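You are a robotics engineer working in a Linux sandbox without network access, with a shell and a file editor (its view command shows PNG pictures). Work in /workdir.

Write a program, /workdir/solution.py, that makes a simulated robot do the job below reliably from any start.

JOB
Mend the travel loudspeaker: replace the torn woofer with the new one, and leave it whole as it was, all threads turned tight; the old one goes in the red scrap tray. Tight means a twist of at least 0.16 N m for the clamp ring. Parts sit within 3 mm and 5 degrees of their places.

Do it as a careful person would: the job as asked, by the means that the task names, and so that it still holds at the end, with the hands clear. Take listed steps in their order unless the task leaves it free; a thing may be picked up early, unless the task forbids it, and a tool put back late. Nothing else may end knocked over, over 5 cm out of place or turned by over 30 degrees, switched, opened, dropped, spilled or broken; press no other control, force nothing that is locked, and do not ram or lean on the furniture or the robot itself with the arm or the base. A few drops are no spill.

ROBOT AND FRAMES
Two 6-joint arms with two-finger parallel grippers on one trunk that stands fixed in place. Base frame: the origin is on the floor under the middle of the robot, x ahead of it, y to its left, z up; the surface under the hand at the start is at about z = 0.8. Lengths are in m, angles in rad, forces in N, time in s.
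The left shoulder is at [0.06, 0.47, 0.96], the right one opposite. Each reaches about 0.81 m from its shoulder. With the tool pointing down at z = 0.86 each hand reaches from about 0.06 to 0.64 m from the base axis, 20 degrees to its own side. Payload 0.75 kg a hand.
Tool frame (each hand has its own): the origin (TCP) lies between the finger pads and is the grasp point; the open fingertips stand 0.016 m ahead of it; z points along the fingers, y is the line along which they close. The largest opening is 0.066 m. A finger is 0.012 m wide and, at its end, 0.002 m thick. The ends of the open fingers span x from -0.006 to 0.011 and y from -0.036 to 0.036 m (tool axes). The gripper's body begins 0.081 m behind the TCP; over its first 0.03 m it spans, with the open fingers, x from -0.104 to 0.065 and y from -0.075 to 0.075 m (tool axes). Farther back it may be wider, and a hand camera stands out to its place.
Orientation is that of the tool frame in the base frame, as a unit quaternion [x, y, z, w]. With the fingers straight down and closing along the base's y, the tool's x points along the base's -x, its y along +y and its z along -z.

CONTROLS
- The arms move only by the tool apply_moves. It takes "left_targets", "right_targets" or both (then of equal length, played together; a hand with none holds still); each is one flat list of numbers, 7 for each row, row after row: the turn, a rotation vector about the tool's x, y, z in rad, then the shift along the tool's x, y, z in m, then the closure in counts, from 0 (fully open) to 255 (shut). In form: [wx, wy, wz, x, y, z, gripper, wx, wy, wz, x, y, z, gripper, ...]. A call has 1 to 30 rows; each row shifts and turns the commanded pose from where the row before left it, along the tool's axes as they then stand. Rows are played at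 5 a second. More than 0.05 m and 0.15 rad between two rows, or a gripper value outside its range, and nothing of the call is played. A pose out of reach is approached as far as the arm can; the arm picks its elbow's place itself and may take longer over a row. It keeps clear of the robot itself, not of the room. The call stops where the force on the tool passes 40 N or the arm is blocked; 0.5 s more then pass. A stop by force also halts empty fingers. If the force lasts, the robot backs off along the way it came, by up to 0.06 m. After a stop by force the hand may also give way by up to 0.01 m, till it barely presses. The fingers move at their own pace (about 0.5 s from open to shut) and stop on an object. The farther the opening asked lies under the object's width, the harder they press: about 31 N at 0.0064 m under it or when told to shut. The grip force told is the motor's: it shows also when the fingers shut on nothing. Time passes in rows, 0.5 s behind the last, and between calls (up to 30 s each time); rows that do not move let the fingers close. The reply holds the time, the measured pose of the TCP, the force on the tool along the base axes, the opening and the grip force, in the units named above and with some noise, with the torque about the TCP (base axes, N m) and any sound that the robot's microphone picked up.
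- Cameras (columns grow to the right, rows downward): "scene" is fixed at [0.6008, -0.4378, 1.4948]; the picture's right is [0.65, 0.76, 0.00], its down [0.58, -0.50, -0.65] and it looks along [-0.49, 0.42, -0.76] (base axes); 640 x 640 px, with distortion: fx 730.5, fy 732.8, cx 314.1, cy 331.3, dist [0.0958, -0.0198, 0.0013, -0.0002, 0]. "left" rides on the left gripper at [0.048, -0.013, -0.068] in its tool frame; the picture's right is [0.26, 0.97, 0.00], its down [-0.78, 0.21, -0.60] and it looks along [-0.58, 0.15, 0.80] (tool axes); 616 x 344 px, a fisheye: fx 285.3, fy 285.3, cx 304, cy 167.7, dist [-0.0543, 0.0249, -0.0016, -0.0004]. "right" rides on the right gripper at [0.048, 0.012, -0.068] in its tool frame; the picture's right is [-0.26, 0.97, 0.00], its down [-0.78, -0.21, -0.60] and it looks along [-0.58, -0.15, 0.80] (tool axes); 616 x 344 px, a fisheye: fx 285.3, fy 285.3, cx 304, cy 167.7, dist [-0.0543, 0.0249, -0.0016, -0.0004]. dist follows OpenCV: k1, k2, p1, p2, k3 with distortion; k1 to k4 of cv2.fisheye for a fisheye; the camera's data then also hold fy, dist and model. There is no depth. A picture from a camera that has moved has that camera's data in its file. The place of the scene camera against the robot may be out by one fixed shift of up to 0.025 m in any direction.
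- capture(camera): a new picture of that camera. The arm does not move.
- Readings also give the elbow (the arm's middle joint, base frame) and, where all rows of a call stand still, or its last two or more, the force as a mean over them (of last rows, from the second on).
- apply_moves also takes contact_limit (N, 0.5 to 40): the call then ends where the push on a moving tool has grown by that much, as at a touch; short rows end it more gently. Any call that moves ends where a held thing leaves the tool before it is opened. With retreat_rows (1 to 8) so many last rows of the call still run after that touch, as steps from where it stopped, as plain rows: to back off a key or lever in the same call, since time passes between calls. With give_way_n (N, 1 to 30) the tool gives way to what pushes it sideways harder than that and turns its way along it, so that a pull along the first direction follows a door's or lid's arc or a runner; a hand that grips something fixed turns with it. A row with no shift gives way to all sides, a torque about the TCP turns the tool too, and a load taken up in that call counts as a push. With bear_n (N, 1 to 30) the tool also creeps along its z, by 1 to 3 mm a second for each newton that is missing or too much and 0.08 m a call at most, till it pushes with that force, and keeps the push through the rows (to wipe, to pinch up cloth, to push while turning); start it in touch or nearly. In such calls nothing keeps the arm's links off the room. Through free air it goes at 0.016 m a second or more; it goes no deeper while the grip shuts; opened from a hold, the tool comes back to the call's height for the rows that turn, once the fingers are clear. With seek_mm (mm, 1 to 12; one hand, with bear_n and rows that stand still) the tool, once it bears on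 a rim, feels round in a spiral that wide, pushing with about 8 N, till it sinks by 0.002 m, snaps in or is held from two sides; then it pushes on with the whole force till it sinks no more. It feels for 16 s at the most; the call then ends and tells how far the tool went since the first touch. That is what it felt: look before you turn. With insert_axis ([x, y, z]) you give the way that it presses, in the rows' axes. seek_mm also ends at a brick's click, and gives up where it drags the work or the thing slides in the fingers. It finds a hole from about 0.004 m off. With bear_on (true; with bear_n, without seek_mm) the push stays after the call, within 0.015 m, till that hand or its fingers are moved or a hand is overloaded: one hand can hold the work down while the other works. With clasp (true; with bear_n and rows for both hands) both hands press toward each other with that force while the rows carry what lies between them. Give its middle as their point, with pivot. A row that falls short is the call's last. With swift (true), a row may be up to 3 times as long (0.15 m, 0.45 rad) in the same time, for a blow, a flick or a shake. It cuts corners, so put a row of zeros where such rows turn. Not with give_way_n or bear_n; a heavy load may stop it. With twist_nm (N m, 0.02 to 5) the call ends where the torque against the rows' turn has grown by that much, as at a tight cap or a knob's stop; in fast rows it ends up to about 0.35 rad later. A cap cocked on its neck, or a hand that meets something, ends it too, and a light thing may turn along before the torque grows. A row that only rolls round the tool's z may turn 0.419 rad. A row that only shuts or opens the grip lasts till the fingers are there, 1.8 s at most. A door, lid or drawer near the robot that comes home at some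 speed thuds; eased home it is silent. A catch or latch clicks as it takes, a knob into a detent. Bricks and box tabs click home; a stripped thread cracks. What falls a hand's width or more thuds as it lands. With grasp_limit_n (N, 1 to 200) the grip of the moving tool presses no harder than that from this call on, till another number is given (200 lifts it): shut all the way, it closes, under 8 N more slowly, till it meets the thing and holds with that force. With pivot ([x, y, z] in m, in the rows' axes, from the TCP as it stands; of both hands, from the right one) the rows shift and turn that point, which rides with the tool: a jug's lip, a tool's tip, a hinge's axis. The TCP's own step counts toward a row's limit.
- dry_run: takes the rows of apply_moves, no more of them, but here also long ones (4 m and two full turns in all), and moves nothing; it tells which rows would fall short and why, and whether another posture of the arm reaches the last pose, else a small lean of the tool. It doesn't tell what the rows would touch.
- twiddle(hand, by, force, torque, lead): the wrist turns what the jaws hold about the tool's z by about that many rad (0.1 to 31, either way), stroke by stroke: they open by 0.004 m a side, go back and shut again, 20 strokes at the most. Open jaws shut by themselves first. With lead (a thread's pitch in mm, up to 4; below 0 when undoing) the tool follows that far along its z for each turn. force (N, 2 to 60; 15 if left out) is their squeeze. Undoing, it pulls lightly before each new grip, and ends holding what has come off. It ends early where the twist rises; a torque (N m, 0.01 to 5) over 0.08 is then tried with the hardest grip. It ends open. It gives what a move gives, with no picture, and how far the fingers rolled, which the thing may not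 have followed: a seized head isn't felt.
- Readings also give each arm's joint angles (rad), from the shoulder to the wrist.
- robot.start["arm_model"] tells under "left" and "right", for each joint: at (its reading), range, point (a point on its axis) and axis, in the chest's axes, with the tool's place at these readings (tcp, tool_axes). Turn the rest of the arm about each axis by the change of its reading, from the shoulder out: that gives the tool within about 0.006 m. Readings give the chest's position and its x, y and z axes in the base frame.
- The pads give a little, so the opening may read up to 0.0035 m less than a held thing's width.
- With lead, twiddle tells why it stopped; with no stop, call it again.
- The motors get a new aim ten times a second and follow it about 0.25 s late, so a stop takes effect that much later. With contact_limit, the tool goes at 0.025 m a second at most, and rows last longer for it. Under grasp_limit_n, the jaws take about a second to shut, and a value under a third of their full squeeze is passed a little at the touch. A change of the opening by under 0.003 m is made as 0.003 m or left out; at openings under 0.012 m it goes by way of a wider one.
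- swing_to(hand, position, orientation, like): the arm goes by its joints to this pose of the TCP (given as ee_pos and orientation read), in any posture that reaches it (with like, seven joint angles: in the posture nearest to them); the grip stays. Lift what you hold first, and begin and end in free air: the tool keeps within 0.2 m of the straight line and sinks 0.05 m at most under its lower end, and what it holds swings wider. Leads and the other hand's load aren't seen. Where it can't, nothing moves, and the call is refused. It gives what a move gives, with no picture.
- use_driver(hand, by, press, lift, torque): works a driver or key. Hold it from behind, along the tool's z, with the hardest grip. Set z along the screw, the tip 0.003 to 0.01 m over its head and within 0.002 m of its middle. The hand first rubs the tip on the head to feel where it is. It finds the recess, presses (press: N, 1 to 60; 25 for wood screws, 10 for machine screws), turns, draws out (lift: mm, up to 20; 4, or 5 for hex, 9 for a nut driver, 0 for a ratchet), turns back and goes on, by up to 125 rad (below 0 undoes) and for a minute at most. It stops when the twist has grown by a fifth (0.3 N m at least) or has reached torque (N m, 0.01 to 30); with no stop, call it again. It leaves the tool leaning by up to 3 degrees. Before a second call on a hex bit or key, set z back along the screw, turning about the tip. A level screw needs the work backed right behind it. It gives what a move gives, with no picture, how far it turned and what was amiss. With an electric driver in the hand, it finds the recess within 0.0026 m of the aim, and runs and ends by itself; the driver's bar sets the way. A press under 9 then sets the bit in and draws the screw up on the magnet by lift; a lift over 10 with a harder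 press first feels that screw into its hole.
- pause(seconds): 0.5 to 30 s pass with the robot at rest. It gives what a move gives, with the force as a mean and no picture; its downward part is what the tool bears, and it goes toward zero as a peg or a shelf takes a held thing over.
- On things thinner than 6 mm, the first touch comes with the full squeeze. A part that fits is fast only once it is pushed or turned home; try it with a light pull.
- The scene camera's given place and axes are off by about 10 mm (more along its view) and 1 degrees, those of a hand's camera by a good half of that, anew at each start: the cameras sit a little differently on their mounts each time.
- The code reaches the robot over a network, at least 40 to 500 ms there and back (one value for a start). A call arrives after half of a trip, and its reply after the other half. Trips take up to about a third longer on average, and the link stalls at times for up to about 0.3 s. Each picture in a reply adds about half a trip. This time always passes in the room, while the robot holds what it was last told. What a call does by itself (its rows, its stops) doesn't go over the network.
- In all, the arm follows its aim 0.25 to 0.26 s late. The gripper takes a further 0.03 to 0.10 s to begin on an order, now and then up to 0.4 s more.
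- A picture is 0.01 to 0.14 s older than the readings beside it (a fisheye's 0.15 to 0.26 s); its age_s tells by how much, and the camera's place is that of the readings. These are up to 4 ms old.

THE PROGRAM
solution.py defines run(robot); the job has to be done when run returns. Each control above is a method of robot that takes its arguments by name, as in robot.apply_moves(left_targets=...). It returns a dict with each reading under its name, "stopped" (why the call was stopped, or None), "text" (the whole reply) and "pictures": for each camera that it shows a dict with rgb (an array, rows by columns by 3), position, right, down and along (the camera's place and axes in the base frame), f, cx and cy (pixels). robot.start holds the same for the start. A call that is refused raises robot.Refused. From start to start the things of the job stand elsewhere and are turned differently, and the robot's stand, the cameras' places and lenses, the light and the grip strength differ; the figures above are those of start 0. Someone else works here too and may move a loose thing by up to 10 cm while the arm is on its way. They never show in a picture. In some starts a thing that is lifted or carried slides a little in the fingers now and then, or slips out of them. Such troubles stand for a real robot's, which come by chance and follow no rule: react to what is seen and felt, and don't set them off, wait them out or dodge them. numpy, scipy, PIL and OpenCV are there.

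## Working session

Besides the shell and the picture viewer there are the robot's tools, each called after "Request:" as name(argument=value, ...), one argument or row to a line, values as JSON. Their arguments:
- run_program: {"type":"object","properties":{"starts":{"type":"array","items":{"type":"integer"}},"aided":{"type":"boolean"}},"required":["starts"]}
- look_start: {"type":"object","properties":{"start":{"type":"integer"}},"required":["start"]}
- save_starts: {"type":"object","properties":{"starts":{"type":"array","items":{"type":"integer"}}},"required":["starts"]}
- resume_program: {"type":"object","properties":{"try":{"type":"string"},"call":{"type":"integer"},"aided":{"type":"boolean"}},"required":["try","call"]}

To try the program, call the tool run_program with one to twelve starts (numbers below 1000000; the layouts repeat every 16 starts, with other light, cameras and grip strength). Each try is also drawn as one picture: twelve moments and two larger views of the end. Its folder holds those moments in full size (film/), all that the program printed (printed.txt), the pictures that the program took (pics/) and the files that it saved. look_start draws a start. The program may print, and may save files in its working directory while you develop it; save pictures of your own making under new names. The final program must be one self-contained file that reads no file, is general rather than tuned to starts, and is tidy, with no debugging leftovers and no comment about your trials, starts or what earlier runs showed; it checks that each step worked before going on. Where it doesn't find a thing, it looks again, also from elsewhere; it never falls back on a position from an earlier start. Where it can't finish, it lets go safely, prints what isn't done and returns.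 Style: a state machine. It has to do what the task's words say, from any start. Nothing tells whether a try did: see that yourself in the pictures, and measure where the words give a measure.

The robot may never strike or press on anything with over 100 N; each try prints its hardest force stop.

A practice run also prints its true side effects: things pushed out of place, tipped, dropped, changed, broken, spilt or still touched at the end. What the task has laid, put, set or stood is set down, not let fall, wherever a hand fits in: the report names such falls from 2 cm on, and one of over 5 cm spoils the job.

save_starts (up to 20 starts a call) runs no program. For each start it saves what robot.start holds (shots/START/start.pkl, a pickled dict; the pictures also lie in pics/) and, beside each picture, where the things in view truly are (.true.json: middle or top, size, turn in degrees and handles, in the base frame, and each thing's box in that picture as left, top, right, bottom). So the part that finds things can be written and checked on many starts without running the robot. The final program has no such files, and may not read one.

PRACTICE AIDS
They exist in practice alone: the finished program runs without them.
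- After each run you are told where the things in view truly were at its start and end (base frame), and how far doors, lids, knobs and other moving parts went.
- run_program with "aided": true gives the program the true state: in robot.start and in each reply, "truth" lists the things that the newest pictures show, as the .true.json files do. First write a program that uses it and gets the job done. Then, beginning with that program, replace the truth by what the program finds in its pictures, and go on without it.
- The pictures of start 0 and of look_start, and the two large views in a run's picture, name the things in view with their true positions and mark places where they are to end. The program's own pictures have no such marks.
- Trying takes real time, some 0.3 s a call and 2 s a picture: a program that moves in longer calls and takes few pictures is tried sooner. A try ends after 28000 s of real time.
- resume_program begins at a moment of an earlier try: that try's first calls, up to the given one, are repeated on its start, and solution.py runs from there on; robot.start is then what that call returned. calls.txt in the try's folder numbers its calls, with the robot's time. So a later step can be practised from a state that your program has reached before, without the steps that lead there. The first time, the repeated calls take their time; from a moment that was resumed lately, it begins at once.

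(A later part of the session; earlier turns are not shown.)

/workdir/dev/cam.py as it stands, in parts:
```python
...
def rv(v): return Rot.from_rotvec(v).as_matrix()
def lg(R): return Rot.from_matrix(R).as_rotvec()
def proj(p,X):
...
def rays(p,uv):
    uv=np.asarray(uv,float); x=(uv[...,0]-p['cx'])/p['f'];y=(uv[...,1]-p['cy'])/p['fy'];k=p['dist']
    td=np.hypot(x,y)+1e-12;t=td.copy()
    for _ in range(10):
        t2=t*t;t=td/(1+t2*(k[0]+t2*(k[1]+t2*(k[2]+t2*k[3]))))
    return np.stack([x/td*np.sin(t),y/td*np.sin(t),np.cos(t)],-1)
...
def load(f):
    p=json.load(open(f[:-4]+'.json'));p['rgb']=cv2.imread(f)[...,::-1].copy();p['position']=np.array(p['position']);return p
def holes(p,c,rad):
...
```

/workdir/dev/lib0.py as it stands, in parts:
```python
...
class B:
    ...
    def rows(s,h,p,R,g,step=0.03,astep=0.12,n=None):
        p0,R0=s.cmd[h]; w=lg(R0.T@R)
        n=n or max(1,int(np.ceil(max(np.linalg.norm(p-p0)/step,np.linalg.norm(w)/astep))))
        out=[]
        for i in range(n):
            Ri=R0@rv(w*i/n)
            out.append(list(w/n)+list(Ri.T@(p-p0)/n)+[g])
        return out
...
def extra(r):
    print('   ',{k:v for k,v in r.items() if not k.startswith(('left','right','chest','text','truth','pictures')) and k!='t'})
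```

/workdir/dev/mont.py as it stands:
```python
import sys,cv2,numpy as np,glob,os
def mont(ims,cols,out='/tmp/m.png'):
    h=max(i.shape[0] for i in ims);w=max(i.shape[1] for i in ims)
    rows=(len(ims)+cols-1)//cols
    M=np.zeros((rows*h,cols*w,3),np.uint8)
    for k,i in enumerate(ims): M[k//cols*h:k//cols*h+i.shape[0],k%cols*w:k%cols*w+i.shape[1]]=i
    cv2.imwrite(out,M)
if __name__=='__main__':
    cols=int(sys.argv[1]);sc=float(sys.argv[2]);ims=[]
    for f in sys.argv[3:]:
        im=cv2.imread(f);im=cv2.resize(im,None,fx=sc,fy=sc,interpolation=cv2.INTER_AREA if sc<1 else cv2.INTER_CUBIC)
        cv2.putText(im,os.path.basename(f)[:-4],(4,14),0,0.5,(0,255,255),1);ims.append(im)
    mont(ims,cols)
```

View /tmp/m.png

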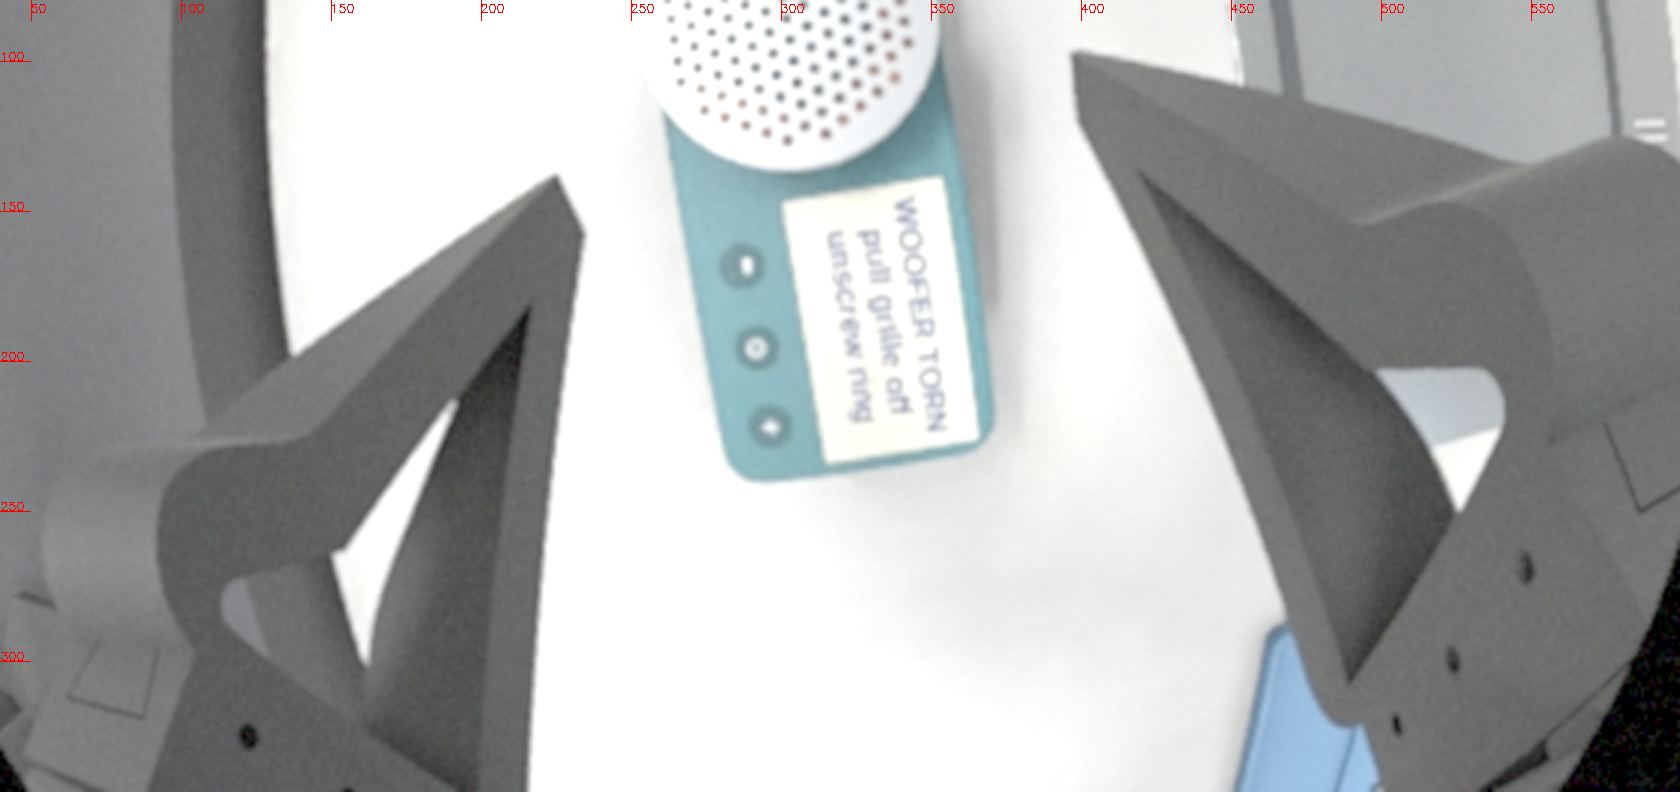

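```bash
cd /workdir; cat > dev/fingerba.py <<'E'
import sys;sys.path.insert(0,'dev')
from cam import *
from scipy.ndimage import map_coordinates
from mont import mont
def nominal(h):
    s=1 if h=='right' else -1
    r=np.array([-0.256*s,0.9667,0]);a=np.array([-0.577,-0.153*s,0.8023]);a-=r*(r@a)/(r@r);r/=np.linalg.norm(r);a/=np.linalg.norm(a)
    return np.array([r,np.cross(a,r),a]).T,np.array([0.0475,0.0125*s,-0.0675])
def samp(g,uv): return map_coordinates(g,[uv[...,1],uv[...,0]],order=1,mode='nearest')
# lines: tip, inner, ridge ; points (x, dy, z)
M0=np.array([[0.009,0,0.016],[-0.003,0,0.016],[-0.003,0,0.016],[-0.018,0,-0.035],[0.009,0.002,0.016],[0.025,0.015,-0.025]])
L=pickle.load(open('runs/004_start16/log.pkl','rb'));p=L[5]['pictures']['right'];R,t=nominal('right')
obs={-1:[(225,138),(234,158),(215,344),(136,198)],1:[(397,97),(400,120),(467,288),(545,134)]}
def f(x):
    A=np.array([0.009,0,.016]);B=np.array([x[9],0,.016]);C=np.array([x[3],x[4],-0.035]);D=np.array([x[5],x[6],-0.025]);o=[]
    for s in (-1,1):
        P=(np.array([A,B,C,D])+[0,.033,0])*[1,s,1];Q=(P-t-x[:3])@R;r=rays(p,obs[s])
        o+=list((proj(p,Q[:2])-obs[s][:2]).ravel())
        for i,j in((1,2),(0,3)):
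            n=np.cross(Q[i],Q[j]);o.append(285*r[j]@n/np.linalg.norm(n))
    return np.r_[o,x[4]*1e3]
s=least_squares(f,[0,0,0,-0.018,0,0.025,0.015,0,0,-0.003]);x=s.x;print(x,s.fun.round(1))
M=np.array([[0.009,0,.016],[x[9],0,.016],[x[9],0,.016],[x[3],x[4],-0.035],[0.009,0,.016],[x[5],x[6],-0.025]])
FR=[np.linspace(.2,.8,6),np.linspace(.04,.85,22),np.linspace(.08,.8,16)]
def pts(M,w):
    P=[];T=[];I=[]
    for s in(-1,1):
        Q=(M+[0,w/2,0])*[1,s,1]
        for k in range(3):
            a,b=Q[2*k],Q[2*k+1];P.append(a+FR[k][:,None]*(b-a));T.append(np.tile((b-a)/np.linalg.norm(b-a)*s*(1,1,-1)[k],(len(FR[k]),1)));I+=[(s,k)]*len(FR[k])
    return np.vstack(P),np.vstack(T),np.array(I)
def pn(p,P,T,R,t):
    uv=proj(p,(P-t)@R);d=proj(p,(P+T*1e-4-t)@R)-uv;d/=np.linalg.norm(d,axis=-1,keepdims=True);return uv,np.stack([-d[...,1],d[...,0]],-1)
def gray(p): return p['rgb'].astype(np.float32).mean(2)
def coarse(p,w,R,t):
    g=np.clip(cv2.GaussianBlur(gray(p),(0,0),1.5),0,110);P,T,_=pts(M,w);P=P[::2];T=T[::2];_,n=pn(p,P,T,R,t)
    for rng,st,d in((0.016,0.002,5),(0.002,0.0005,2.5)):
        a=np.arange(-rng,rng+1e-6,st);G=np.stack(np.meshgrid(a,a,a),-1).reshape(-1,3)+t
        uv=proj(p,(P[None]-G[:,None])@R);sc=(samp(g,uv+n*d)-samp(g,uv-n*d)).mean(1);t=G[sc.argmax()]
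    return t
def edges(p,w,R,t,rng=4):
    g=(gray(p)/255)**1.0;P,T,I=pts(M,w);uv,n=pn(p,P,T,R,t);o=np.arange(-rng-1,rng+1.01,0.25);tg=np.stack([n[:,1],-n[:,0]],1)
    S=sum(samp(g,uv[:,None]+n[:,None]*o[None,:,None]+tg[:,None]*k) for k in(-1,0,1))/3;D=S[:,8:]-S[:,:-8];oo=o[4:-4];k=D.argmax(1);m=D.max(1)
    W=np.clip(D-0.6*m[:,None],0,None)*(abs(oo[None]-oo[k][:,None])<1.6);e=(W*oo).sum(1)/(W.sum(1)+1e-9)
    ok=(m>0.15)&(abs(e)<rng-.5)&(uv[:,1]<338)&(S[:,0]<0.3);return rays(p,(uv+n*e[:,None])[ok]),I[ok],(uv+n*e[:,None])[ok]
def res(M,w,R,t,r,I):
    Q=(M[None]+[0,w/2,0])*np.c_[np.ones(len(I)),I[:,0],np.ones(len(I))][:,None];a=Q[np.arange(len(I)),2*I[:,1]];b=Q[np.arange(len(I)),2*I[:,1]+1]
    n=np.cross((a-t)@R,(b-t)@R);return 285*(r*n).sum(1)/np.linalg.norm(n,axis=1)
cams=[]
for s in(0,16,32):
    L=pickle.load(open(f'runs/004_start{s}/log.pkl','rb'));cams.append(dict(h='right',ims=[(r['pictures']['right'],r['state']['right_grip_width']) for r in L[3:16]],L=L))
for s in range(16):
    st=pickle.load(open(f'shots/{s}/start.pkl','rb'))
    for h in('left','right'): cams.append(dict(h=h,ims=[(st['pictures'][h],0.0659)]))
for c in cams:
    c['R0'],c['t0']=nominal(c['h']);p,w=c['ims'][min(2,len(c['ims'])-1)];c['x']=np.r_[0,0,0,coarse(p,w,c['R0'],c['t0'])-c['t0']]
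def mk(m,M):
    M=M.copy();M[0,2]=0.016;M[1,2]=m[0];M[0,1]=m[1];M[1,1]=m[2];M[2:6,:2]=m[3:11].reshape(4,2);return M
m=np.r_[0.016,0,0,M[2:6,:2].ravel()]
for it in range(3):
    for c in cams: c['obs']=[(w,)+edges(p,w,rv(c['x'][:3])@c['R0'],c['t0']+c['x'][3:],4 if it==0 else 2.5) for p,w in c['ims']]
    def F(x):
        MM=mk(x[:11],M);o=[]
        for i,c in enumerate(cams):
            y=x[11+6*i:17+6*i];R=rv(y[:3])@c['R0']
            o+=[res(MM,w,R,c['t0']+y[3:],r,I)/0.3 for w,r,I,_ in c['obs']]+[y[:3]/0.007,y[3:]/0.004]
        return np.concatenate(o)
    s=least_squares(F,np.r_[m,np.concatenate([c['x'] for c in cams])],loss='soft_l1',x_scale=1e-3,max_nfev=12);m=s.x[:11];M=mk(m,M)
    for i,c in enumerate(cams): c['x']=s.x[11+6*i:17+6*i]
    print(np.median(abs(s.fun))*0.3,len(s.fun));print((M*1e3).round(2).tolist())
X=np.array([c['x'] for c in cams])*np.r_[[57.3]*3,[1e3]*3];print(X[:5].round(2));print(X.mean(0),X.std(0),abs(X).max(0))
print([round(float(np.std(np.concatenate([res(M,w,rv(c['x'][:3])@c['R0'],c['t0']+c['x'][3:],r,I) for w,r,I,_ in c['obs']]))),2) for c in cams])
pickle.dump((M,[(rv(c['x'][:3])@c['R0'],c['t0']+c['x'][3:]) for c in cams]),open('dev/finger.pkl','wb'))
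E
time python3 dev/fingerba.py
```

```text
[ 0.0056 -0.0026 -0.008  -0.0131  0.0016  0.0187  0.0152 -0.0077  0.     -0.0006] [ 0.  -0.6  0.3 -0.7 -0.6 -0.   1.   0.4  0.4  0.4 -0.9 -0.   1.6]
0.22436561622368345 5688
[[9.0, -0.44, 16.0], [-0.6, -0.61, 15.68], [-0.48, -0.45, 16.0], [-16.66, 3.55, -35.0], [9.39, 1.23, 16.0], [18.35, 16.61, -25.0]]
0.10112797511865329 5746
[[9.0, -0.05, 16.0], [-0.6, -0.06, 16.1], [-0.86, -0.07, 16.0], [-19.01, 4.88, -35.0], [8.92, 2.0, 16.0], [17.25, 19.41, -25.0]]
0.07946935357030543 5810
[[9.0, 0.01, 16.0], [-0.6, -0.14, 15.74], [-0.58, -0.13, 16.0], [-19.41, 5.13, -35.0], [9.05, 1.83, 16.0], [17.15, 19.78, -25.0]]
[[ 0.14  0.24 -0.04 -8.63  2.72  1.03]
 [ 0.11  0.09  0.29  6.02 -1.76 -9.17]
 [ 0.36  0.66  0.56 -1.44 -8.75  8.28]
 [-0.62 -0.35 -0.81 -1.45  6.19  4.88]
 [ 0.14  0.35 -0.07 -8.73  2.7   0.85]]
[-0.0595 -0.0012 -0.0391 -0.1015  1.3522 -1.5406] [0.4204 0.3483 0.3483 4.7709 3.9563 6.486 ] [ 1.1804  0.9823  0.813  10.3882  9.7109 14.5473]
[0.24, 0.25, 0.19, 0.13, 0.27, 0.22, 0.18, 0.11, 0.46, 0.13, 0.14, 0.27, 0.13, 0.25, 0.24, 0.12, 0.54, 0.13, 0.16, 0.12, 0.16, 0.12, 0.27, 0.12, 0.19, 0.11, 0.1, 0.17, 0.12, 0.11, 0.16, 0.16, 0.3, 0.1, 0.44]
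real	0m34.904s
user	0m40.390s
sys	0m0.476s
```

```bash
cd /workdir; cat > dev/handeye.py <<'E'
import sys;sys.path.insert(0,'dev')
from cam import *
M,C=pickle.load(open('dev/finger.pkl','rb'))
Lt=np.array([(i+j*np.exp(1j*np.pi/3)) for i in range(-9,10) for j in range(-9,10)]);Lt=Lt[abs(Lt)<5.8]
out=[]
for ci,s in enumerate((0,16,32)):
    L=pickle.load(open(f'runs/004_start{s}/log.pkl','rb'));Rm,tm=C[ci];rows=[]
    for r in L[:9]:
        p=r['pictures']['right'];st=r['state'];Rt=Rot.from_quat(st['right_orientation']).as_matrix();pt=np.array(st['right_ee_pos'])
        R=Rt@Rm;t=pt+Rt@tm;c=proj(p,(np.array([.362,-.203,.863])-t)@R)
        for _ in range(4):
            uv=holes(p,c,60);c=np.median(uv,0)
        rr=rays(p,uv)@R.T;X=t+rr*((0.863-t[2])/rr[:,2])[:,None];z=X[:,0]+1j*X[:,1]
        d=abs(z[:,None]-z[None]);keep=((d<0.0053).sum(1)>=4)&(abs(z-z.mean())<0.028);z=z[keep];uv=uv[keep];c0=z[abs(z-z.mean()).argmin()];z=z-c0
        d=z[:,None]-z[None];m=(abs(d)>0.001)&(abs(d)<0.0053);a=np.angle((d[m]**6).sum())/6%(np.pi/3);pitch=abs(d[m]).mean()
        idx=abs(z[:,None]/pitch-Lt*np.exp(1j*a)).argmin(1);l=Lt[idx]*np.exp(1j*np.radians(35));P=np.c_[l.real,l.imag,0*idx]*0.0042
        f=lambda x:(proj(p,(P-x[3:])@(rv(x[:3])@R))-uv).ravel()
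        q=least_squares(f,np.r_[0,0,0,t-[c0.real,c0.imag,.863]],loss='cauchy',f_scale=0.2)
        Rc=rv(q.x[:3])@R;tc=q.x[3:]+[.362,-.203,.863];Rtt=Rc@Rm.T;ptt=tc-Rtt@tm
        print(s,len(uv),np.median(abs(q.fun)).round(2),np.degrees(lg(Rtt@Rt.T)).round(2),((ptt-pt)*1e3).round(1),np.round(st['right_joint angles'],1))
        rows.append((Rt,pt,Rtt,ptt));out.append((s,r,Rc,tc))
    A=np.vstack([np.c_[Rt[:,:2],np.eye(3)] for Rt,*_ in rows[:5]]);b=np.concatenate([q[3]-q[1] for q in rows[:5]]);x=np.linalg.lstsq(A,b)[0];print(' pos',x*1e3,np.std(A@x-b)*1e3)
    b=np.concatenate([lg(q[2]@q[0].T) for q in rows[:5]]);x=np.linalg.lstsq(A,b)[0];print(' rot',np.degrees(x),np.degrees(np.std(A@x-b)))
pickle.dump([(s,r['pictures']['right'],Rc,tc) for s,r,Rc,tc in out],open('/tmp/posed.pkl','wb'))
E
python3 dev/handeye.py
```

```text
0 121 0.04 [-0.82 -4.04  5.08] [-0.2  6.8  0.9] [ 0.7  0.2  0.   1.8 -0.   1.2 -0.8]
0 121 0.04 [-0.49 -4.31  4.99] [0.5 6.9 1.1] [ 0.7  0.2  0.   1.7 -0.   1.2  0.2]
0 121 0.04 [-0.7  -4.75  4.96] [0.4 6.5 1. ] [ 0.7  0.2  0.   1.7 -0.   1.2  1.2]
0 121 0.04 [-1.08 -4.69  4.94] [0.  6.2 0.9] [ 0.7  0.2  0.   1.7 -0.   1.2  2.2]
0 121 0.04 [-1.14 -4.69  4.98] [-0.4  6.1  1.1] [ 0.7  0.2  0.   1.7 -0.   1.2  3. ]
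0 121 0.04 [-3.18 -4.78  3.45] [-5.4 -1.1 -6.9] [0.3 0.1 0.  2.  0.7 1.  1.4]
0 121 0.05 [-1.68 -4.68  3.11] [-2.9  1.  -9.2] [0.4 0.4 0.  1.4 0.4 1.7 0.8]
0 121 0.05 [-0.12 -3.55  4.5 ] [ 0.5  6.1 -3.1] [ 0.8  0.6  0.   1.2 -0.2  1.9 -0.3]
0 107 0.04 [-4.47 -3.27  3.32] [-14.3  -0.1 -14.4] [0.1 0.2 0.  2.1 1.2 1.2 0.9]
 pos [-0.4484  0.0693 -0.0432  6.5644  0.9909] 0.10506539523811587
 rot [-0.351  -0.118  -0.9122 -4.4161  4.9899] 0.05944651817291866
16 121 0.04 [-0.7  -4.14  5.11] [-0.4  7.6  0.9] [ 0.7  0.2  0.   1.7 -0.   1.2 -0.8]
16 121 0.04 [-0.48 -4.53  4.92] [0.3 6.8 1.2] [ 0.7  0.2  0.   1.7 -0.   1.2  0.2]
16 121 0.04 [-0.94 -4.72  5.13] [0.4 6.3 1.1] [ 0.7  0.2  0.   1.7 -0.   1.2  1.3]
16 121 0.03 [-1.27 -4.63  4.96] [-0.1  6.2  1. ] [ 0.7  0.2  0.   1.7 -0.   1.2  2.2]
16 121 0.04 [-1.28 -4.44  5.08] [-0.6  6.2  1.1] [ 0.7  0.2  0.   1.7 -0.   1.2  3. ]
16 121 0.04 [-3.14 -4.7   3.56] [-5.5 -1.7 -6.7] [0.3 0.1 0.  2.  0.7 1.  1.4]
16 117 0.04 [-1.66 -4.7   3.28] [-2.7  1.  -9. ] [0.4 0.4 0.  1.4 0.4 1.7 0.8]
16 118 0.04 [-0.73 -3.98  4.42] [-0.4  7.3 -2.6] [ 0.8  0.6  0.   1.2 -0.2  1.9 -0.3]
16 57 0.04 [-4.65 -3.29  3.42] [-15.1   8.2 -14. ] [0.1 0.2 0.  2.1 1.2 1.2 0.9]
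 pos [-0.6672  0.0202 -0.2128  6.7127  1.0799] 0.12219429606133624
 rot [-0.2458 -0.2879 -0.9455 -4.3848  5.0405] 0.06597981131519358
32 121 0.03 [-0.73 -4.16  5.05] [-0.7  6.4  0.6] [ 0.7  0.2  0.   1.7 -0.   1.2 -0.8]
32 121 0.03 [-0.41 -4.58  4.98] [0.3 6.8 0.6] [ 0.7  0.2  0.   1.7 -0.   1.2  0.2]
32 121 0.04 [-0.88 -4.76  5.01] [0.3 6.4 0.6] [ 0.7  0.2  0.   1.7 -0.   1.2  1.2]
32 121 0.03 [-1.25 -4.65  5.03] [-0.2  6.   0.6] [ 0.7  0.2  0.   1.7 -0.   1.2  2.2]
32 121 0.04 [-1.31 -4.37  5.1 ] [-0.7  6.1  0.6] [ 0.7  0.2  0.   1.7 -0.   1.2  3. ]
32 121 0.03 [-3.1  -4.66  3.54] [-5.4 -1.4 -7.5] [0.3 0.1 0.  2.  0.7 1.  1.4]
32 121 0.04 [-1.74 -4.61  3.16] [-2.6  1.2 -9.7] [0.4 0.4 0.  1.4 0.4 1.7 0.8]
32 121 0.04 [-0.22 -3.85  4.42] [-0.   6.7 -3. ] [ 0.8  0.6  0.   1.2 -0.2  1.9 -0.3]
32 112 0.03 [-4.64 -3.37  3.45] [-14.2  -0.1 -14.4] [0.1 0.2 0.  2.1 1.2 1.2 0.9]
 pos [-0.4437  0.1725 -0.3462  6.373   0.6033] 0.1640873468147493
 rot [-0.2559 -0.3135 -0.9266 -4.3908  5.0323] 0.056038128333039186
```

```bash
cd /workdir
cat > /tmp/a.py <<'E'
import sys;sys.path.insert(0,'dev')
from cam import *
from mont import mont
D=pickle.load(open('/tmp/posed.pkl','rb'))
def rect(p,R,t,z,yaw=-85,sc=6):
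    x,y=np.meshgrid(np.arange(-40,104,1/sc),np.arange(38,-38,-1/sc));Q=rv([0,0,np.radians(yaw)])
    P=np.stack([x*1e-3,y*1e-3,0*x],-1)@Q.T+[.362,-.203,z];uv=proj(p,(P-t)@R).astype(np.float32)
    im=cv2.remap(p['rgb'][...,::-1],uv[...,0],uv[...,1],cv2.INTER_CUBIC)
    for X in range(-40,104,10): cv2.line(im,((X+40)*sc,0),((X+40)*sc,76*sc),(0,0,255) if X else (0,255,0),1)
    for Y in range(-30,38,10): cv2.line(im,(0,(38-Y)*sc),(144*sc,(38-Y)*sc),(0,0,255) if Y else (0,255,0),1)
    return im
mont([rect(*D[i][1:],0.842,-80) for i in (14,17,16,21)],2)
E
python3 /tmp/a.py
```

```text
(no output)
```

View /tmp/m.png

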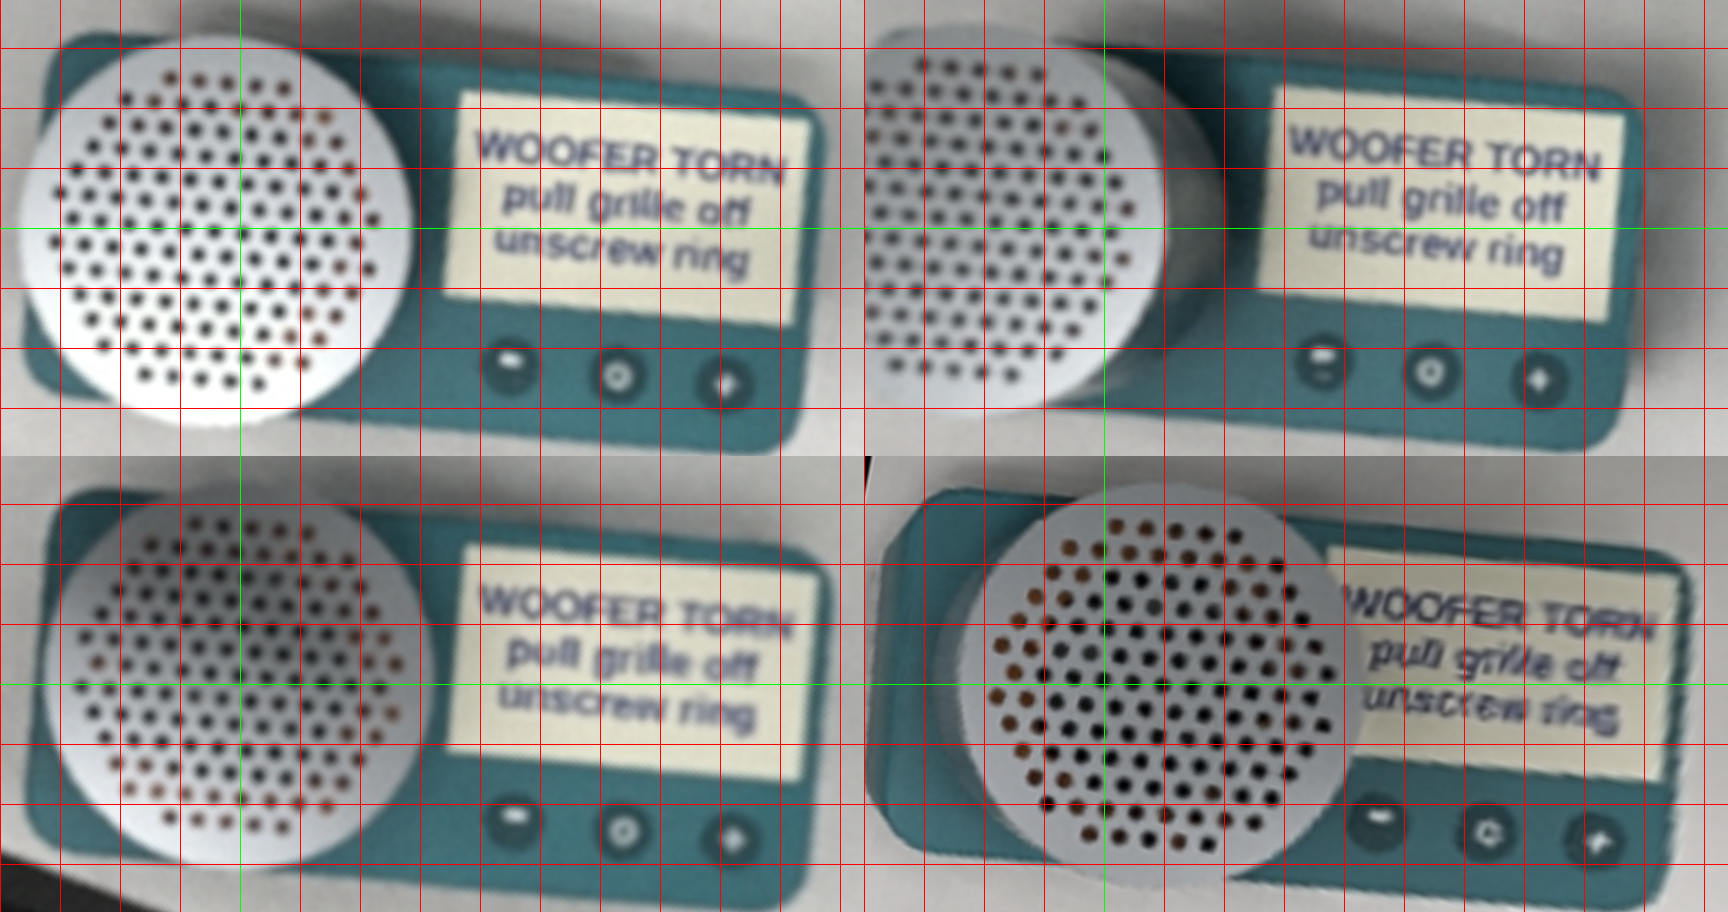

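```bash
cd /workdir; cat > dev/jointfit.py <<'E'
import sys;sys.path.insert(0,'dev')
from cam import *
M,C=pickle.load(open('dev/finger.pkl','rb'));D=pickle.load(open('/tmp/posed.pkl','rb'))
def fk(q,s=1):
    Z=lambda a:rv([0,0,a*s]);Y=lambda a:rv([0,a,0])
    R=Z(q[0])@Y(q[1]);p=np.array([.06,-.47*s,.96])+R@[.0595,0,.3];R=R@Y(q[2]);p=p+R@[0,0,.3];R=R@Z(q[3])@Y(q[4])@Z(q[5]);return p+R@[0,0,.2],R
for ci,s in enumerate((0,16,32)):
    L=pickle.load(open(f'runs/004_start{s}/log.pkl','rb'));Rm,tm=C[ci];obs=[]
    for i in range(8):
        _,_,Rc,tc=D[ci*9+i];st=L[i]['state'];q=np.delete(st['right_joint angles'],2);Rt=Rc@Rm.T;obs.append((q,tc-Rt@tm,Rt))
        if ci==0 and i in(0,5,6): p,R=fk(q);print((p-st['right_ee_pos'])*1e3,np.degrees(lg(R@Rot.from_quat(st['right_orientation']).as_matrix().T)))
    def f(x):
        o=[]
        for q,p,R in obs:
            pp,RR=fk(q+x[:6]);RR2=RR@rv([x[9],x[10],0]);o+=list((pp+RR@[x[11],x[12],0]+x[6:9]-p)*1e3)+list(np.degrees(lg(RR2@R.T))*3)
        return np.r_[o,x[6:9]*1e3*.3,x[9:11]*57*.3,x[11:13]*1e3*.3]
    r=least_squares(f,np.zeros(13));print(np.degrees(r.x[:6]).round(2),r.x[6:9]*1e3,np.degrees(r.x[9:11]),r.x[11:]*1e3)
    if ci==0: print(r.fun[:48].reshape(-1,6).round(1))
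    print(np.std(r.fun))
E
python3 dev/jointfit.py
```

```text
[-0.2078 -0.151  -0.0705] [0.0437 0.0894 0.0829]
[-0.1485  0.6014  0.3493] [ 0.1171 -0.0515  0.0397]
[-0.4522 -0.3632 -0.0241] [ 0.1108 -0.0121  0.0117]
[ 1.96 -0.23  0.38 -4.01 -2.91 -1.35] [-5.5569 -0.5932  0.4607] [-0.3457 -0.152 ] [-0.8694  0.1149]
[[-0.2  0.  -0.1  0.3  0.1  0. ]
 [-0.1  0.2 -0.3 -0.1 -0.   0.2]
 [-0.2 -0.3 -0.3  0.2  0.   0.3]
 [ 0.2 -0.4  0.4  0.4 -0.4  0.3]
 [-0.2 -0.2 -0.5 -0.1  0.1  0.1]
 [ 0.1  0.8  0.2 -0.3  0.5 -0.2]
 [ 0.2  0.2  0.3  0.2  0.3 -0. ]
 [ 0.7 -0.3  0.2 -0.1 -0.5 -0.1]]
0.3569693097443641
[ 2.09 -0.05 -0.01 -4.05 -2.64 -1.19] [-6.0484 -1.5162  0.1891] [-0.2626 -0.2148] [-0.9044 -0.075 ]
0.5179522199388337
[ 2.06 -0.12  0.11 -3.96 -2.72 -1.3 ] [-5.7519 -1.6671 -0.2199] [-0.27   -0.2803] [-0.6056  0.1748]
0.41774574077215376
```

```bash
cd /workdir
mkdir -p dev/src; cat > dev/src/10_geometry.py <<'E'
# ---------------------------------------------------------------- poses

X, Y, Z = np.eye(3)


def turn(vector):
    return Rotation.from_rotvec(np.array(vector, float)).as_matrix()


def turn_vector(matrix):
    return Rotation.from_matrix(matrix).as_rotvec()


def unit(vector):
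    return vector / (np.linalg.norm(vector, axis=-1, keepdims=True) + 1e-12)


def pose(place=(0, 0, 0), axes=None):
    out = np.eye(4)
    out[:3, 3] = place
    if axes is not None:
        out[:3, :3] = axes
    return out


def flat_pose(x, y, z, yaw=0.0):
    return pose((x, y, z), turn(Z * yaw))


def yaw_of(frame):
    return np.arctan2(frame[1, 0] - frame[0, 1], frame[0, 0] + frame[1, 1])


def tilt_of(frame):
    return np.arccos(np.clip(frame[2, 2], -1, 1))


def inverse(frame):
    return pose(-frame[:3, :3].T @ frame[:3, 3], frame[:3, :3].T)


def apply(frame, points):
    return np.asarray(points) @ frame[:3, :3].T + frame[:3, 3]


def nudge(frame, step):
    """The frame shifted by step[:3] and turned about its origin by step[3:], in outer axes."""
    return pose(frame[:3, 3] + step[:3], turn(step[3:]) @ frame[:3, :3])


def shifted(frame, shift):
    return pose(frame[:3, 3] + shift, frame[:3, :3])


def gap(target, frame):
    """The step that nudges frame onto target."""
    return np.r_[target[:3, 3] - frame[:3, 3], turn_vector(target[:3, :3] @ frame[:3, :3].T)]


def wrap(angle, period=2 * np.pi):
    return (angle + period / 2) % period - period / 2


def circle(count):
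    angles = np.arange(count) * 2 * np.pi / count
    return np.c_[np.cos(angles), np.sin(angles), np.zeros(count)]


# ---------------------------------------------------------------- arm kinematics

UPPER_ARM = np.array([0.0595, 0.0, 0.3])
FOREARM = 0.3
WRIST_TO_TCP = 0.2
JOINT_LOW = np.array([-3.054, -1.815, 0.196, -3.054, -1.832, -3.054])
JOINT_HIGH = np.array([3.054, 1.221, 3.106, 3.054, 2.199, 3.054])


def about_y(angle):
    c, s = np.cos(angle), np.sin(angle)
    return np.array([[c, 0, s], [0, 1, 0], [-s, 0, c]])


def about_z(angle):
    c, s = np.cos(angle), np.sin(angle)
    return np.array([[c, -s, 0], [s, c, 0], [0, 0, 1]])


class Chain:
    """One arm's geometry. All joints count about +z or +y, whichever the side."""

    def __init__(self, shoulder):
        self.shoulder = np.array(shoulder)

    def links(self, q):
        """Tool pose, and a point on and the direction of each joint's axis."""
        base = about_z(q[0])
        upper = base @ about_y(q[1])
        fore = upper @ about_y(q[2])
        rolled = fore @ about_z(q[3])
        hand = rolled @ about_y(q[4]) @ about_z(q[5])
        elbow = self.shoulder + upper @ UPPER_ARM
        wrist = elbow + fore[:, 2] * FOREARM
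        points = np.array([self.shoulder, self.shoulder, elbow, wrist, wrist, wrist])
        axes = np.array([Z, base[:, 1], base[:, 1], fore[:, 2], rolled[:, 1], hand[:, 2]])
        return pose(wrist + hand[:, 2] * WRIST_TO_TCP, hand), points, axes

    def forward(self, q):
        return self.links(q)[0]

    def jacobian(self, q, point=None):
        tool, points, axes = self.links(q)
        point = tool[:3, 3] if point is None else point
        return np.vstack([np.cross(axes, point - points).T, axes.T])

    def solve(self, tool, near=None):
        """Elbow-up joint angles, in the wrist posture nearest to `near`; None beyond reach."""
        reach = tool[:3, 3] - tool[:3, 2] * WRIST_TO_TCP - self.shoulder
        distance, upper = np.linalg.norm(reach), np.linalg.norm(UPPER_ARM)
        bend = (distance ** 2 - upper ** 2 - FOREARM ** 2) / (2 * upper * FOREARM)
        if abs(bend) >= 1:
            return None
        bend, offset = np.arccos(bend), np.arctan2(UPPER_ARM[0], UPPER_ARM[2])
        waist = np.arctan2(reach[1], reach[0])
        lean = (np.arctan2(np.hypot(*reach[:2]), reach[2]) - offset
                - np.arctan2(FOREARM * np.sin(bend), upper + FOREARM * np.cos(bend)))
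        elbow = bend + offset
        hand = (about_z(waist) @ about_y(lean + elbow)).T @ tool[:3, :3]
        roll, pitch = np.arctan2(hand[1, 2], hand[0, 2]), np.arccos(np.clip(hand[2, 2], -1, 1))
        spin = np.arctan2(hand[2, 1], -hand[2, 0])
        if abs(wrap(roll - (0.0 if near is None else near[3]))) > np.pi / 2:
            roll, pitch, spin = wrap(roll + np.pi), -pitch, wrap(spin + np.pi)
        q = np.array([waist, lean, elbow, roll, pitch, spin])
        return q if near is None else near + wrap(q - near)


def joint_room(q):
    """How far the nearest joint is from the end of its range."""
    return -1.0 if q is None else min((q - JOINT_LOW).min(), (JOINT_HIGH - q).min())
E
cat > dev/src/00_head.py <<'E'
import cv2
import numpy as np
from scipy import ndimage
from scipy.spatial.transform import Rotation

TABLE = 0.8
E
cat > dev/e4.py <<'E'
import pickle
def run(robot):
    rng=np.random.default_rng(0); log=[]; last=robot.start
    for h,s in(('left',-1),('right',1)):
        ch=Chain([.06,-.47*s,.96]); sg=np.array([s,1,1,s,1,s])
        for k in range(4):
            while True:
                a=rng.uniform(0.1,0.9)*s; r=[0.4,0.55,0.62,0.48][k]; tilt=[0,0,0.6,0.5][k]
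                R=about_z(a+[0,0,0,0.8][k]*s)@about_y(np.pi-tilt)@about_z(rng.uniform(-1.5,1.5))
                T=pose(ch.shoulder+[r*np.cos(a),r*np.sin(a),0.0],R); q=ch.solve(T)
                if joint_room(q)>0.2 and T[1,3]*s<-0.05 and T[0,3]<0.55: break
            try: last=robot.swing_to(hand=h,position=T[:3,3].tolist(),orientation=Rotation.from_matrix(R).as_quat().tolist(),like=np.insert(q*sg,2,0).tolist())
            except robot.Refused as e: print('refused',e); continue
            print(h,last['t'],q.round(2),last[h+'_joint angles'],[l for l in last['text'].split('\n') if not l.startswith(('left_','right_','chest','t:'))])
            log.append((h,k,q.copy(),last)); q0=q.copy()
            for i in range(16):
                q=q0+rng.normal(size=6)*[.02,.025,.03,.03,.03,.04]; T2=ch.forward(q); d=inverse(T)@T2; n=2
                rows=[]
                for j in range(n):
                    w=turn_vector(d[:3,:3])/n; rows+=list(w)+list(turn(w*j).T@d[:3,3]/n)+[0]
                try: last=robot.apply_moves(**{h+'_targets':[float(x) for x in rows]}); T=T2
                except robot.Refused as e: print(e); continue
                log.append((h,k,q.copy(),last))
        last=robot.swing_to(hand=h,position=[0.3,-0.35*s,1.05],orientation=[0,1,0,0])
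    pickle.dump(log,open('log.pkl','wb'))
E
cat dev/src/00_head.py dev/src/10_geometry.py dev/e4.py > solution.py
```

```text
(no output)
```

Request:
run_program(
  starts=[15,13],
)

```text
start 15: the program ran to its end; ended at 148 s after 138 calls; force stops 0; side effects: none; picture: runs/005_start15/film.png
truly, at the start (base frame, m): travel loudspeaker middle [0.357, -0.253, 0.824], turned -103.0 degrees; new woofer middle [0.253, -0.205, 0.812], turned 77.0 degrees; clamp ring middle [0.364, -0.223, 0.851], turned -103.0 degrees; round grille middle [0.364, -0.223, 0.852], turned -103.0 degrees; torn woofer middle [0.364, -0.223, 0.843], turned -103.0 degrees; red scrap tray top [0.335, 0.01, 0.804], turned -33.0 degrees; screw tray middle [0.55, -0.455, 0.804], turned -90.0 degrees; battery link middle [0.574, -0.489, 0.804], turned -82.0 degrees
truly, at the end (base frame, m): travel loudspeaker middle [0.357, -0.253, 0.824], turned -103.0 degrees; new woofer middle [0.253, -0.205, 0.812], turned 77.0 degrees; clamp ring middle [0.364, -0.223, 0.851], turned -103.0 degrees; round grille middle [0.364, -0.223, 0.852], turned -103.0 degrees; torn woofer middle [0.364, -0.223, 0.843], turned -103.0 degrees; red scrap tray top [0.335, 0.01, 0.804], turned -33.0 degrees; screw tray middle [0.55, -0.455, 0.804], turned -90.0 degrees; battery link middle [0.574, -0.489, 0.804], turned -82.0 degrees; index card middle [0.54, 0.115, 0.801], turned 0.0 degrees; scrap tray middle [0.335, 0.01, 0.812], turned -33.0 degrees; right-channel speaker middle [0.652, -0.442, 0.805], turned -90.0 degrees; bottom cover middle [0.601, -0.15, 0.802], turned -88.0 degrees
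truly, parts that move: glue drying box lid turns from 0 (shut) to 100 (open) degrees: -0 at the start, -0 to -0 on the way, -0 at the end
left 1.5 [-0.61  0.18  1.68 -0.    1.29 -0.69] [0.604, 0.182, 0.0, 1.693, 0.002, 1.288, 0.682] []
left 19.7 [-0.48  0.77  0.72 -0.    1.66 -0.8 ] [0.487, 0.768, 0.0, 0.747, -0.002, 1.644, 0.799] []
left 37.4 [-0.7   0.57  1.18  0.    0.79 -0.97] [0.693, 0.623, 0.0, 1.178, 0.002, 0.801, 0.965] []
left 57.0 [-0.59  0.26  1.64 -0.49  0.99  2.68] [0.59, 0.302, 0.0, 1.641, 0.482, 0.988, -2.672] []
right 77.2 [0.31 0.18 1.68 0.   1.29 0.99] [0.309, 0.182, 0.0, 1.674, -0.002, 1.292, 0.988] []
right 94.7 [ 0.82  0.77  0.72 -0.    1.66  1.38] [0.817, 0.775, 0.0, 0.728, -0.003, 1.656, 1.382] []
right 113.2 [ 0.67  0.57  1.18  0.    0.79 -0.81] [0.67, 0.621, 0.0, 1.183, -0.002, 0.791, -0.803] []
right 130.7 [0.66 0.26 1.64 0.49 0.99 0.14] [0.665, 0.309, 0.0, 1.635, 0.48, 0.991, 0.136] []

start 13: the program ran to its end; ended at 161 s after 138 calls; force stops 0; side effects: none; picture: runs/005_start13/film.png
truly, at the start (base frame, m): travel loudspeaker middle [0.495, -0.091, 0.824], turned -46.0 degrees; new woofer middle [0.378, -0.041, 0.812], turned 29.0 degrees; clamp ring middle [0.474, -0.068, 0.851], turned -46.0 degrees; round grille middle [0.474, -0.068, 0.852], turned -46.0 degrees; torn woofer middle [0.474, -0.068, 0.843], turned -46.0 degrees; red scrap tray top [0.475, 0.15, 0.804], turned 71.0 degrees; scrap tray middle [0.475, 0.15, 0.812], turned 71.0 degrees
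truly, at the end (base frame, m): travel loudspeaker middle [0.495, -0.091, 0.824], turned -46.0 degrees; new woofer middle [0.378, -0.041, 0.812], turned 29.0 degrees; clamp ring middle [0.474, -0.068, 0.851], turned -46.0 degrees; round grille middle [0.474, -0.068, 0.852], turned -46.0 degrees; torn woofer middle [0.474, -0.068, 0.843], turned -46.0 degrees; red scrap tray top [0.475, 0.15, 0.804], turned 71.0 degrees; scrap tray middle [0.475, 0.15, 0.812], turned 71.0 degrees
truly, parts that move: laptop lid turns from 0 (shut) to 125 (open) degrees: -0 at the start, -0 to -0 on the way, -0 at the end
left 1.3 [-0.61  0.18  1.68 -0.    1.29 -0.69] [0.613, 0.201, 0.0, 1.676, 0.003, 1.29, 0.693] []
left 20.6 [-0.48  0.77  0.72 -0.    1.66 -0.8 ] [0.485, 0.773, 0.0, 0.733, 0.0, 1.655, 0.796] []
left 40.3 [-0.7   0.57  1.18  0.    0.79 -0.97] [0.693, 0.621, 0.0, 1.182, 0.002, 0.798, 0.963] []
left 61.4 [-0.59  0.26  1.64 -0.49  0.99  2.68] [0.59, 0.305, 0.0, 1.639, 0.48, 0.99, -2.669] []
right 83.5 [0.31 0.18 1.68 0.   1.29 0.99] [0.316, 0.183, 0.0, 1.672, 0.002, 1.293, 0.988] []
right 102.6 [ 0.82  0.77  0.72 -0.    1.66  1.38] [0.817, 0.77, 0.0, 0.74, -0.002, 1.649, 1.381] []
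right 122.8 [ 0.67  0.57  1.18  0.    0.79 -0.81] [0.67, 0.623, 0.0, 1.182, -0.003, 0.796, -0.805] []
right 142.1 [0.66 0.26 1.64 0.49 0.99 0.14] [0.665, 0.305, 0.0, 1.637, 0.476, 0.99, 0.141] []
```

```bash
cd /workdir; cat > /tmp/a.py <<'E'
import pickle
exec(open('dev/src/00_head.py').read()+open('dev/src/10_geometry.py').read())
np.set_printoptions(precision=1,suppress=True,linewidth=200)
for s in(15,13):
  L=pickle.load(open(f'runs/005_start{s}/log.pkl','rb'))
  A=[[] for _ in range(6)];b=[[] for _ in range(6)]
  for h,sn in(('left',-1),('right',1)):
    ch=Chain([.06,-.47*sn,.96]);sg=np.array([sn,1,1,sn,1,sn])
    for k in range(4):
        D=[l for l in L if l[0]==h and l[1]==k];qc=np.array([d[2] for d in D]);qm=np.array([np.delete(d[3][h+'_joint angles'],2)*sg for d in D])
        e=(qm-qc)[1:]*1e3;dq=np.diff(qm,axis=0)
        up=np.array([np.median(e[dq[:,j]>0.004,j]) for j in range(6)]);dn=np.array([np.median(e[dq[:,j]<-0.004,j]) for j in range(6)])
        sd=np.array([np.std(np.where(dq[:,j]>0,e[:,j]-up[j],e[:,j]-dn[j])[abs(dq[:,j])>0.004]) for j in range(6)])
        J=ch.jacobian(qm[0]);print(s,h[0],k,'half',(dn-up)/2,'mid',(dn+up)/2,'sd',sd,'lever',-J[2,1:3]*100)
        for d,q,c in list(zip(D,qm,qc)):
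            t=ch.jacobian(q).T@np.r_[d[3][h+'_force'],d[3][h+'_ft_torque']]
            for j in range(6): A[j].append([q[j]-c[j]]+[float(i==k+2*(sn+1)) for i in range(8)]);b[j].append(t[j])
  print([np.linalg.lstsq(A[j],b[j])[0][0].round(1) for j in range(6)]);print(np.linalg.lstsq(A[1],b[1])[0],np.linalg.lstsq(A[2],b[2])[0])
E
python3 /tmp/a.py
```

```text
15 l 0 half [ 2.9 18.1  7.7  2.2  6.3  4.5] mid [-0.4 19.3  8.3 -1.5  0.1  0.1] sd [2.1 2.7 2.5 2.6 3.  4.8] lever [39.5 28.2]
15 l 1 half [ 2.4 13.8  5.4  2.3  4.8  3.8] mid [ 0.1 21.6  9.3 -0.8  1.3  0.3] sd [1.5 7.8 7.8 2.  5.  3.4] lever [54.7 29.6]
15 l 2 half [ 2.1 21.6 10.1  2.7  3.6  4.2] mid [ 0.1 27.6  5.  -0.6  2.   0.5] sd [1.3 9.8 5.4 3.3 4.7 4.8] lever [61.8 39.5]
15 l 3 half [ 2.3 19.3  7.9  2.   3.8  3.5] mid [ 0.1 21.2  6.2  1.6 -1.3  1.5] sd [1.1 4.7 4.5 2.8 3.8 3.6] lever [47.4 32.8]
15 r 0 half [ 3.4 19.5  6.1  3.9  4.3  3.8] mid [ 0.3 22.   4.8  1.3  0.8 -2.1] sd [1.4 2.7 3.2 1.5 2.4 2.1] lever [39.9 28.7]
15 r 1 half [ 3.  20.6  2.5  2.6  4.8  3.8] mid [-0.3 28.1  8.8 -0.4 -0.2 -1.7] sd [1.5 1.4 6.5 2.2 3.9 1.2] lever [54.8 29.6]
15 r 2 half [ 3.  22.9  6.5  0.6  3.4  2.6] mid [-0.3 29.5  4.2 -1.9  2.  -1.5] sd [1.6 3.8 4.8 4.  3.3 4.2] lever [61.9 39.6]
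15 r 3 half [ 2.  19.1  6.8  3.9  4.   3. ] mid [-0.1 21.9  7.2 -3.2  4.9  2.3] sd [1.9 0.7 3.7 2.6 2.8 3.3] lever [47.5 32.7]
[np.float64(13.9), np.float64(10.6), np.float64(88.2), np.float64(2.4), np.float64(17.0), np.float64(1.3)]
[10.6  0.1 -0.   0.  -0.2 -0.1 -0.  -0.3 -0.1] [88.2 -0.5 -0.4 -0.5 -0.8 -0.3 -0.6 -0.5 -0.5]
13 l 0 half [ 2.6 17.2  6.7  4.   4.1  3.4] mid [ 1.6 21.1  5.9 -2.5 -0.4  2.2] sd [1.5 2.2 3.8 2.3 3.9 2.1] lever [39.9 28.1]
13 l 1 half [ 2.5 18.   5.4  4.1  5.9  3.3] mid [ 0.5 30.5  4.8 -2.4  1.   3.7] sd [1.2 9.3 5.6 1.4 4.5 2.1] lever [54.8 29.5]
13 l 2 half [ 2.9 20.5  6.2  3.9  1.3  1.8] mid [ 1.1 27.   5.7 -3.8  3.6  3.4] sd [1.8 7.9 4.5 4.1 4.9 4.4] lever [61.8 39.5]
13 l 3 half [ 2.9 19.5  5.9  3.   3.8  6.3] mid [ 0.2 21.4  7.6  1.8 -1.6  2.8] sd [1.5 1.2 3.4 3.7 3.9 3.7] lever [47.4 32.7]
13 r 0 half [ 3.9 17.3  9.4  4.6  4.9  2.5] mid [-0.8 18.7  7.2  0.7 -1.4 -2.4] sd [2.2 2.5 2.4 2.3 4.  2.3] lever [40.  28.7]
13 r 1 half [ 2.2 20.2  5.7  2.1  1.9  3.3] mid [-0.6 26.5 14.1  0.1 -3.3 -2.2] sd [1.8 1.2 8.4 2.2 4.6 2.4] lever [54.8 29.6]
13 r 2 half [ 2.6 20.8  9.1  2.4  1.8  2. ] mid [-0.3 28.   9.6 -0.2  0.6 -2.8] sd [1.9 3.8 6.1 3.1 5.1 3.9] lever [61.8 39.5]
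13 r 3 half [ 3.3 18.9  7.7  4.4  3.6  4.5] mid [ 0.2 20.6  9.2 -2.1 -1.4  0.5] sd [1.2 1.9 2.6 2.4 2.7 2.9] lever [47.5 32.8]
[np.float64(13.0), np.float64(10.9), np.float64(80.5), np.float64(2.3), np.float64(-7.3), np.float64(1.1)]
[10.9 -0.  -0.1 -0.3 -0.1 -0.1  0.1 -0.2 -0.1] [80.5 -0.5 -0.2 -0.7 -0.6 -0.6 -0.8 -0.8 -0.8]
```

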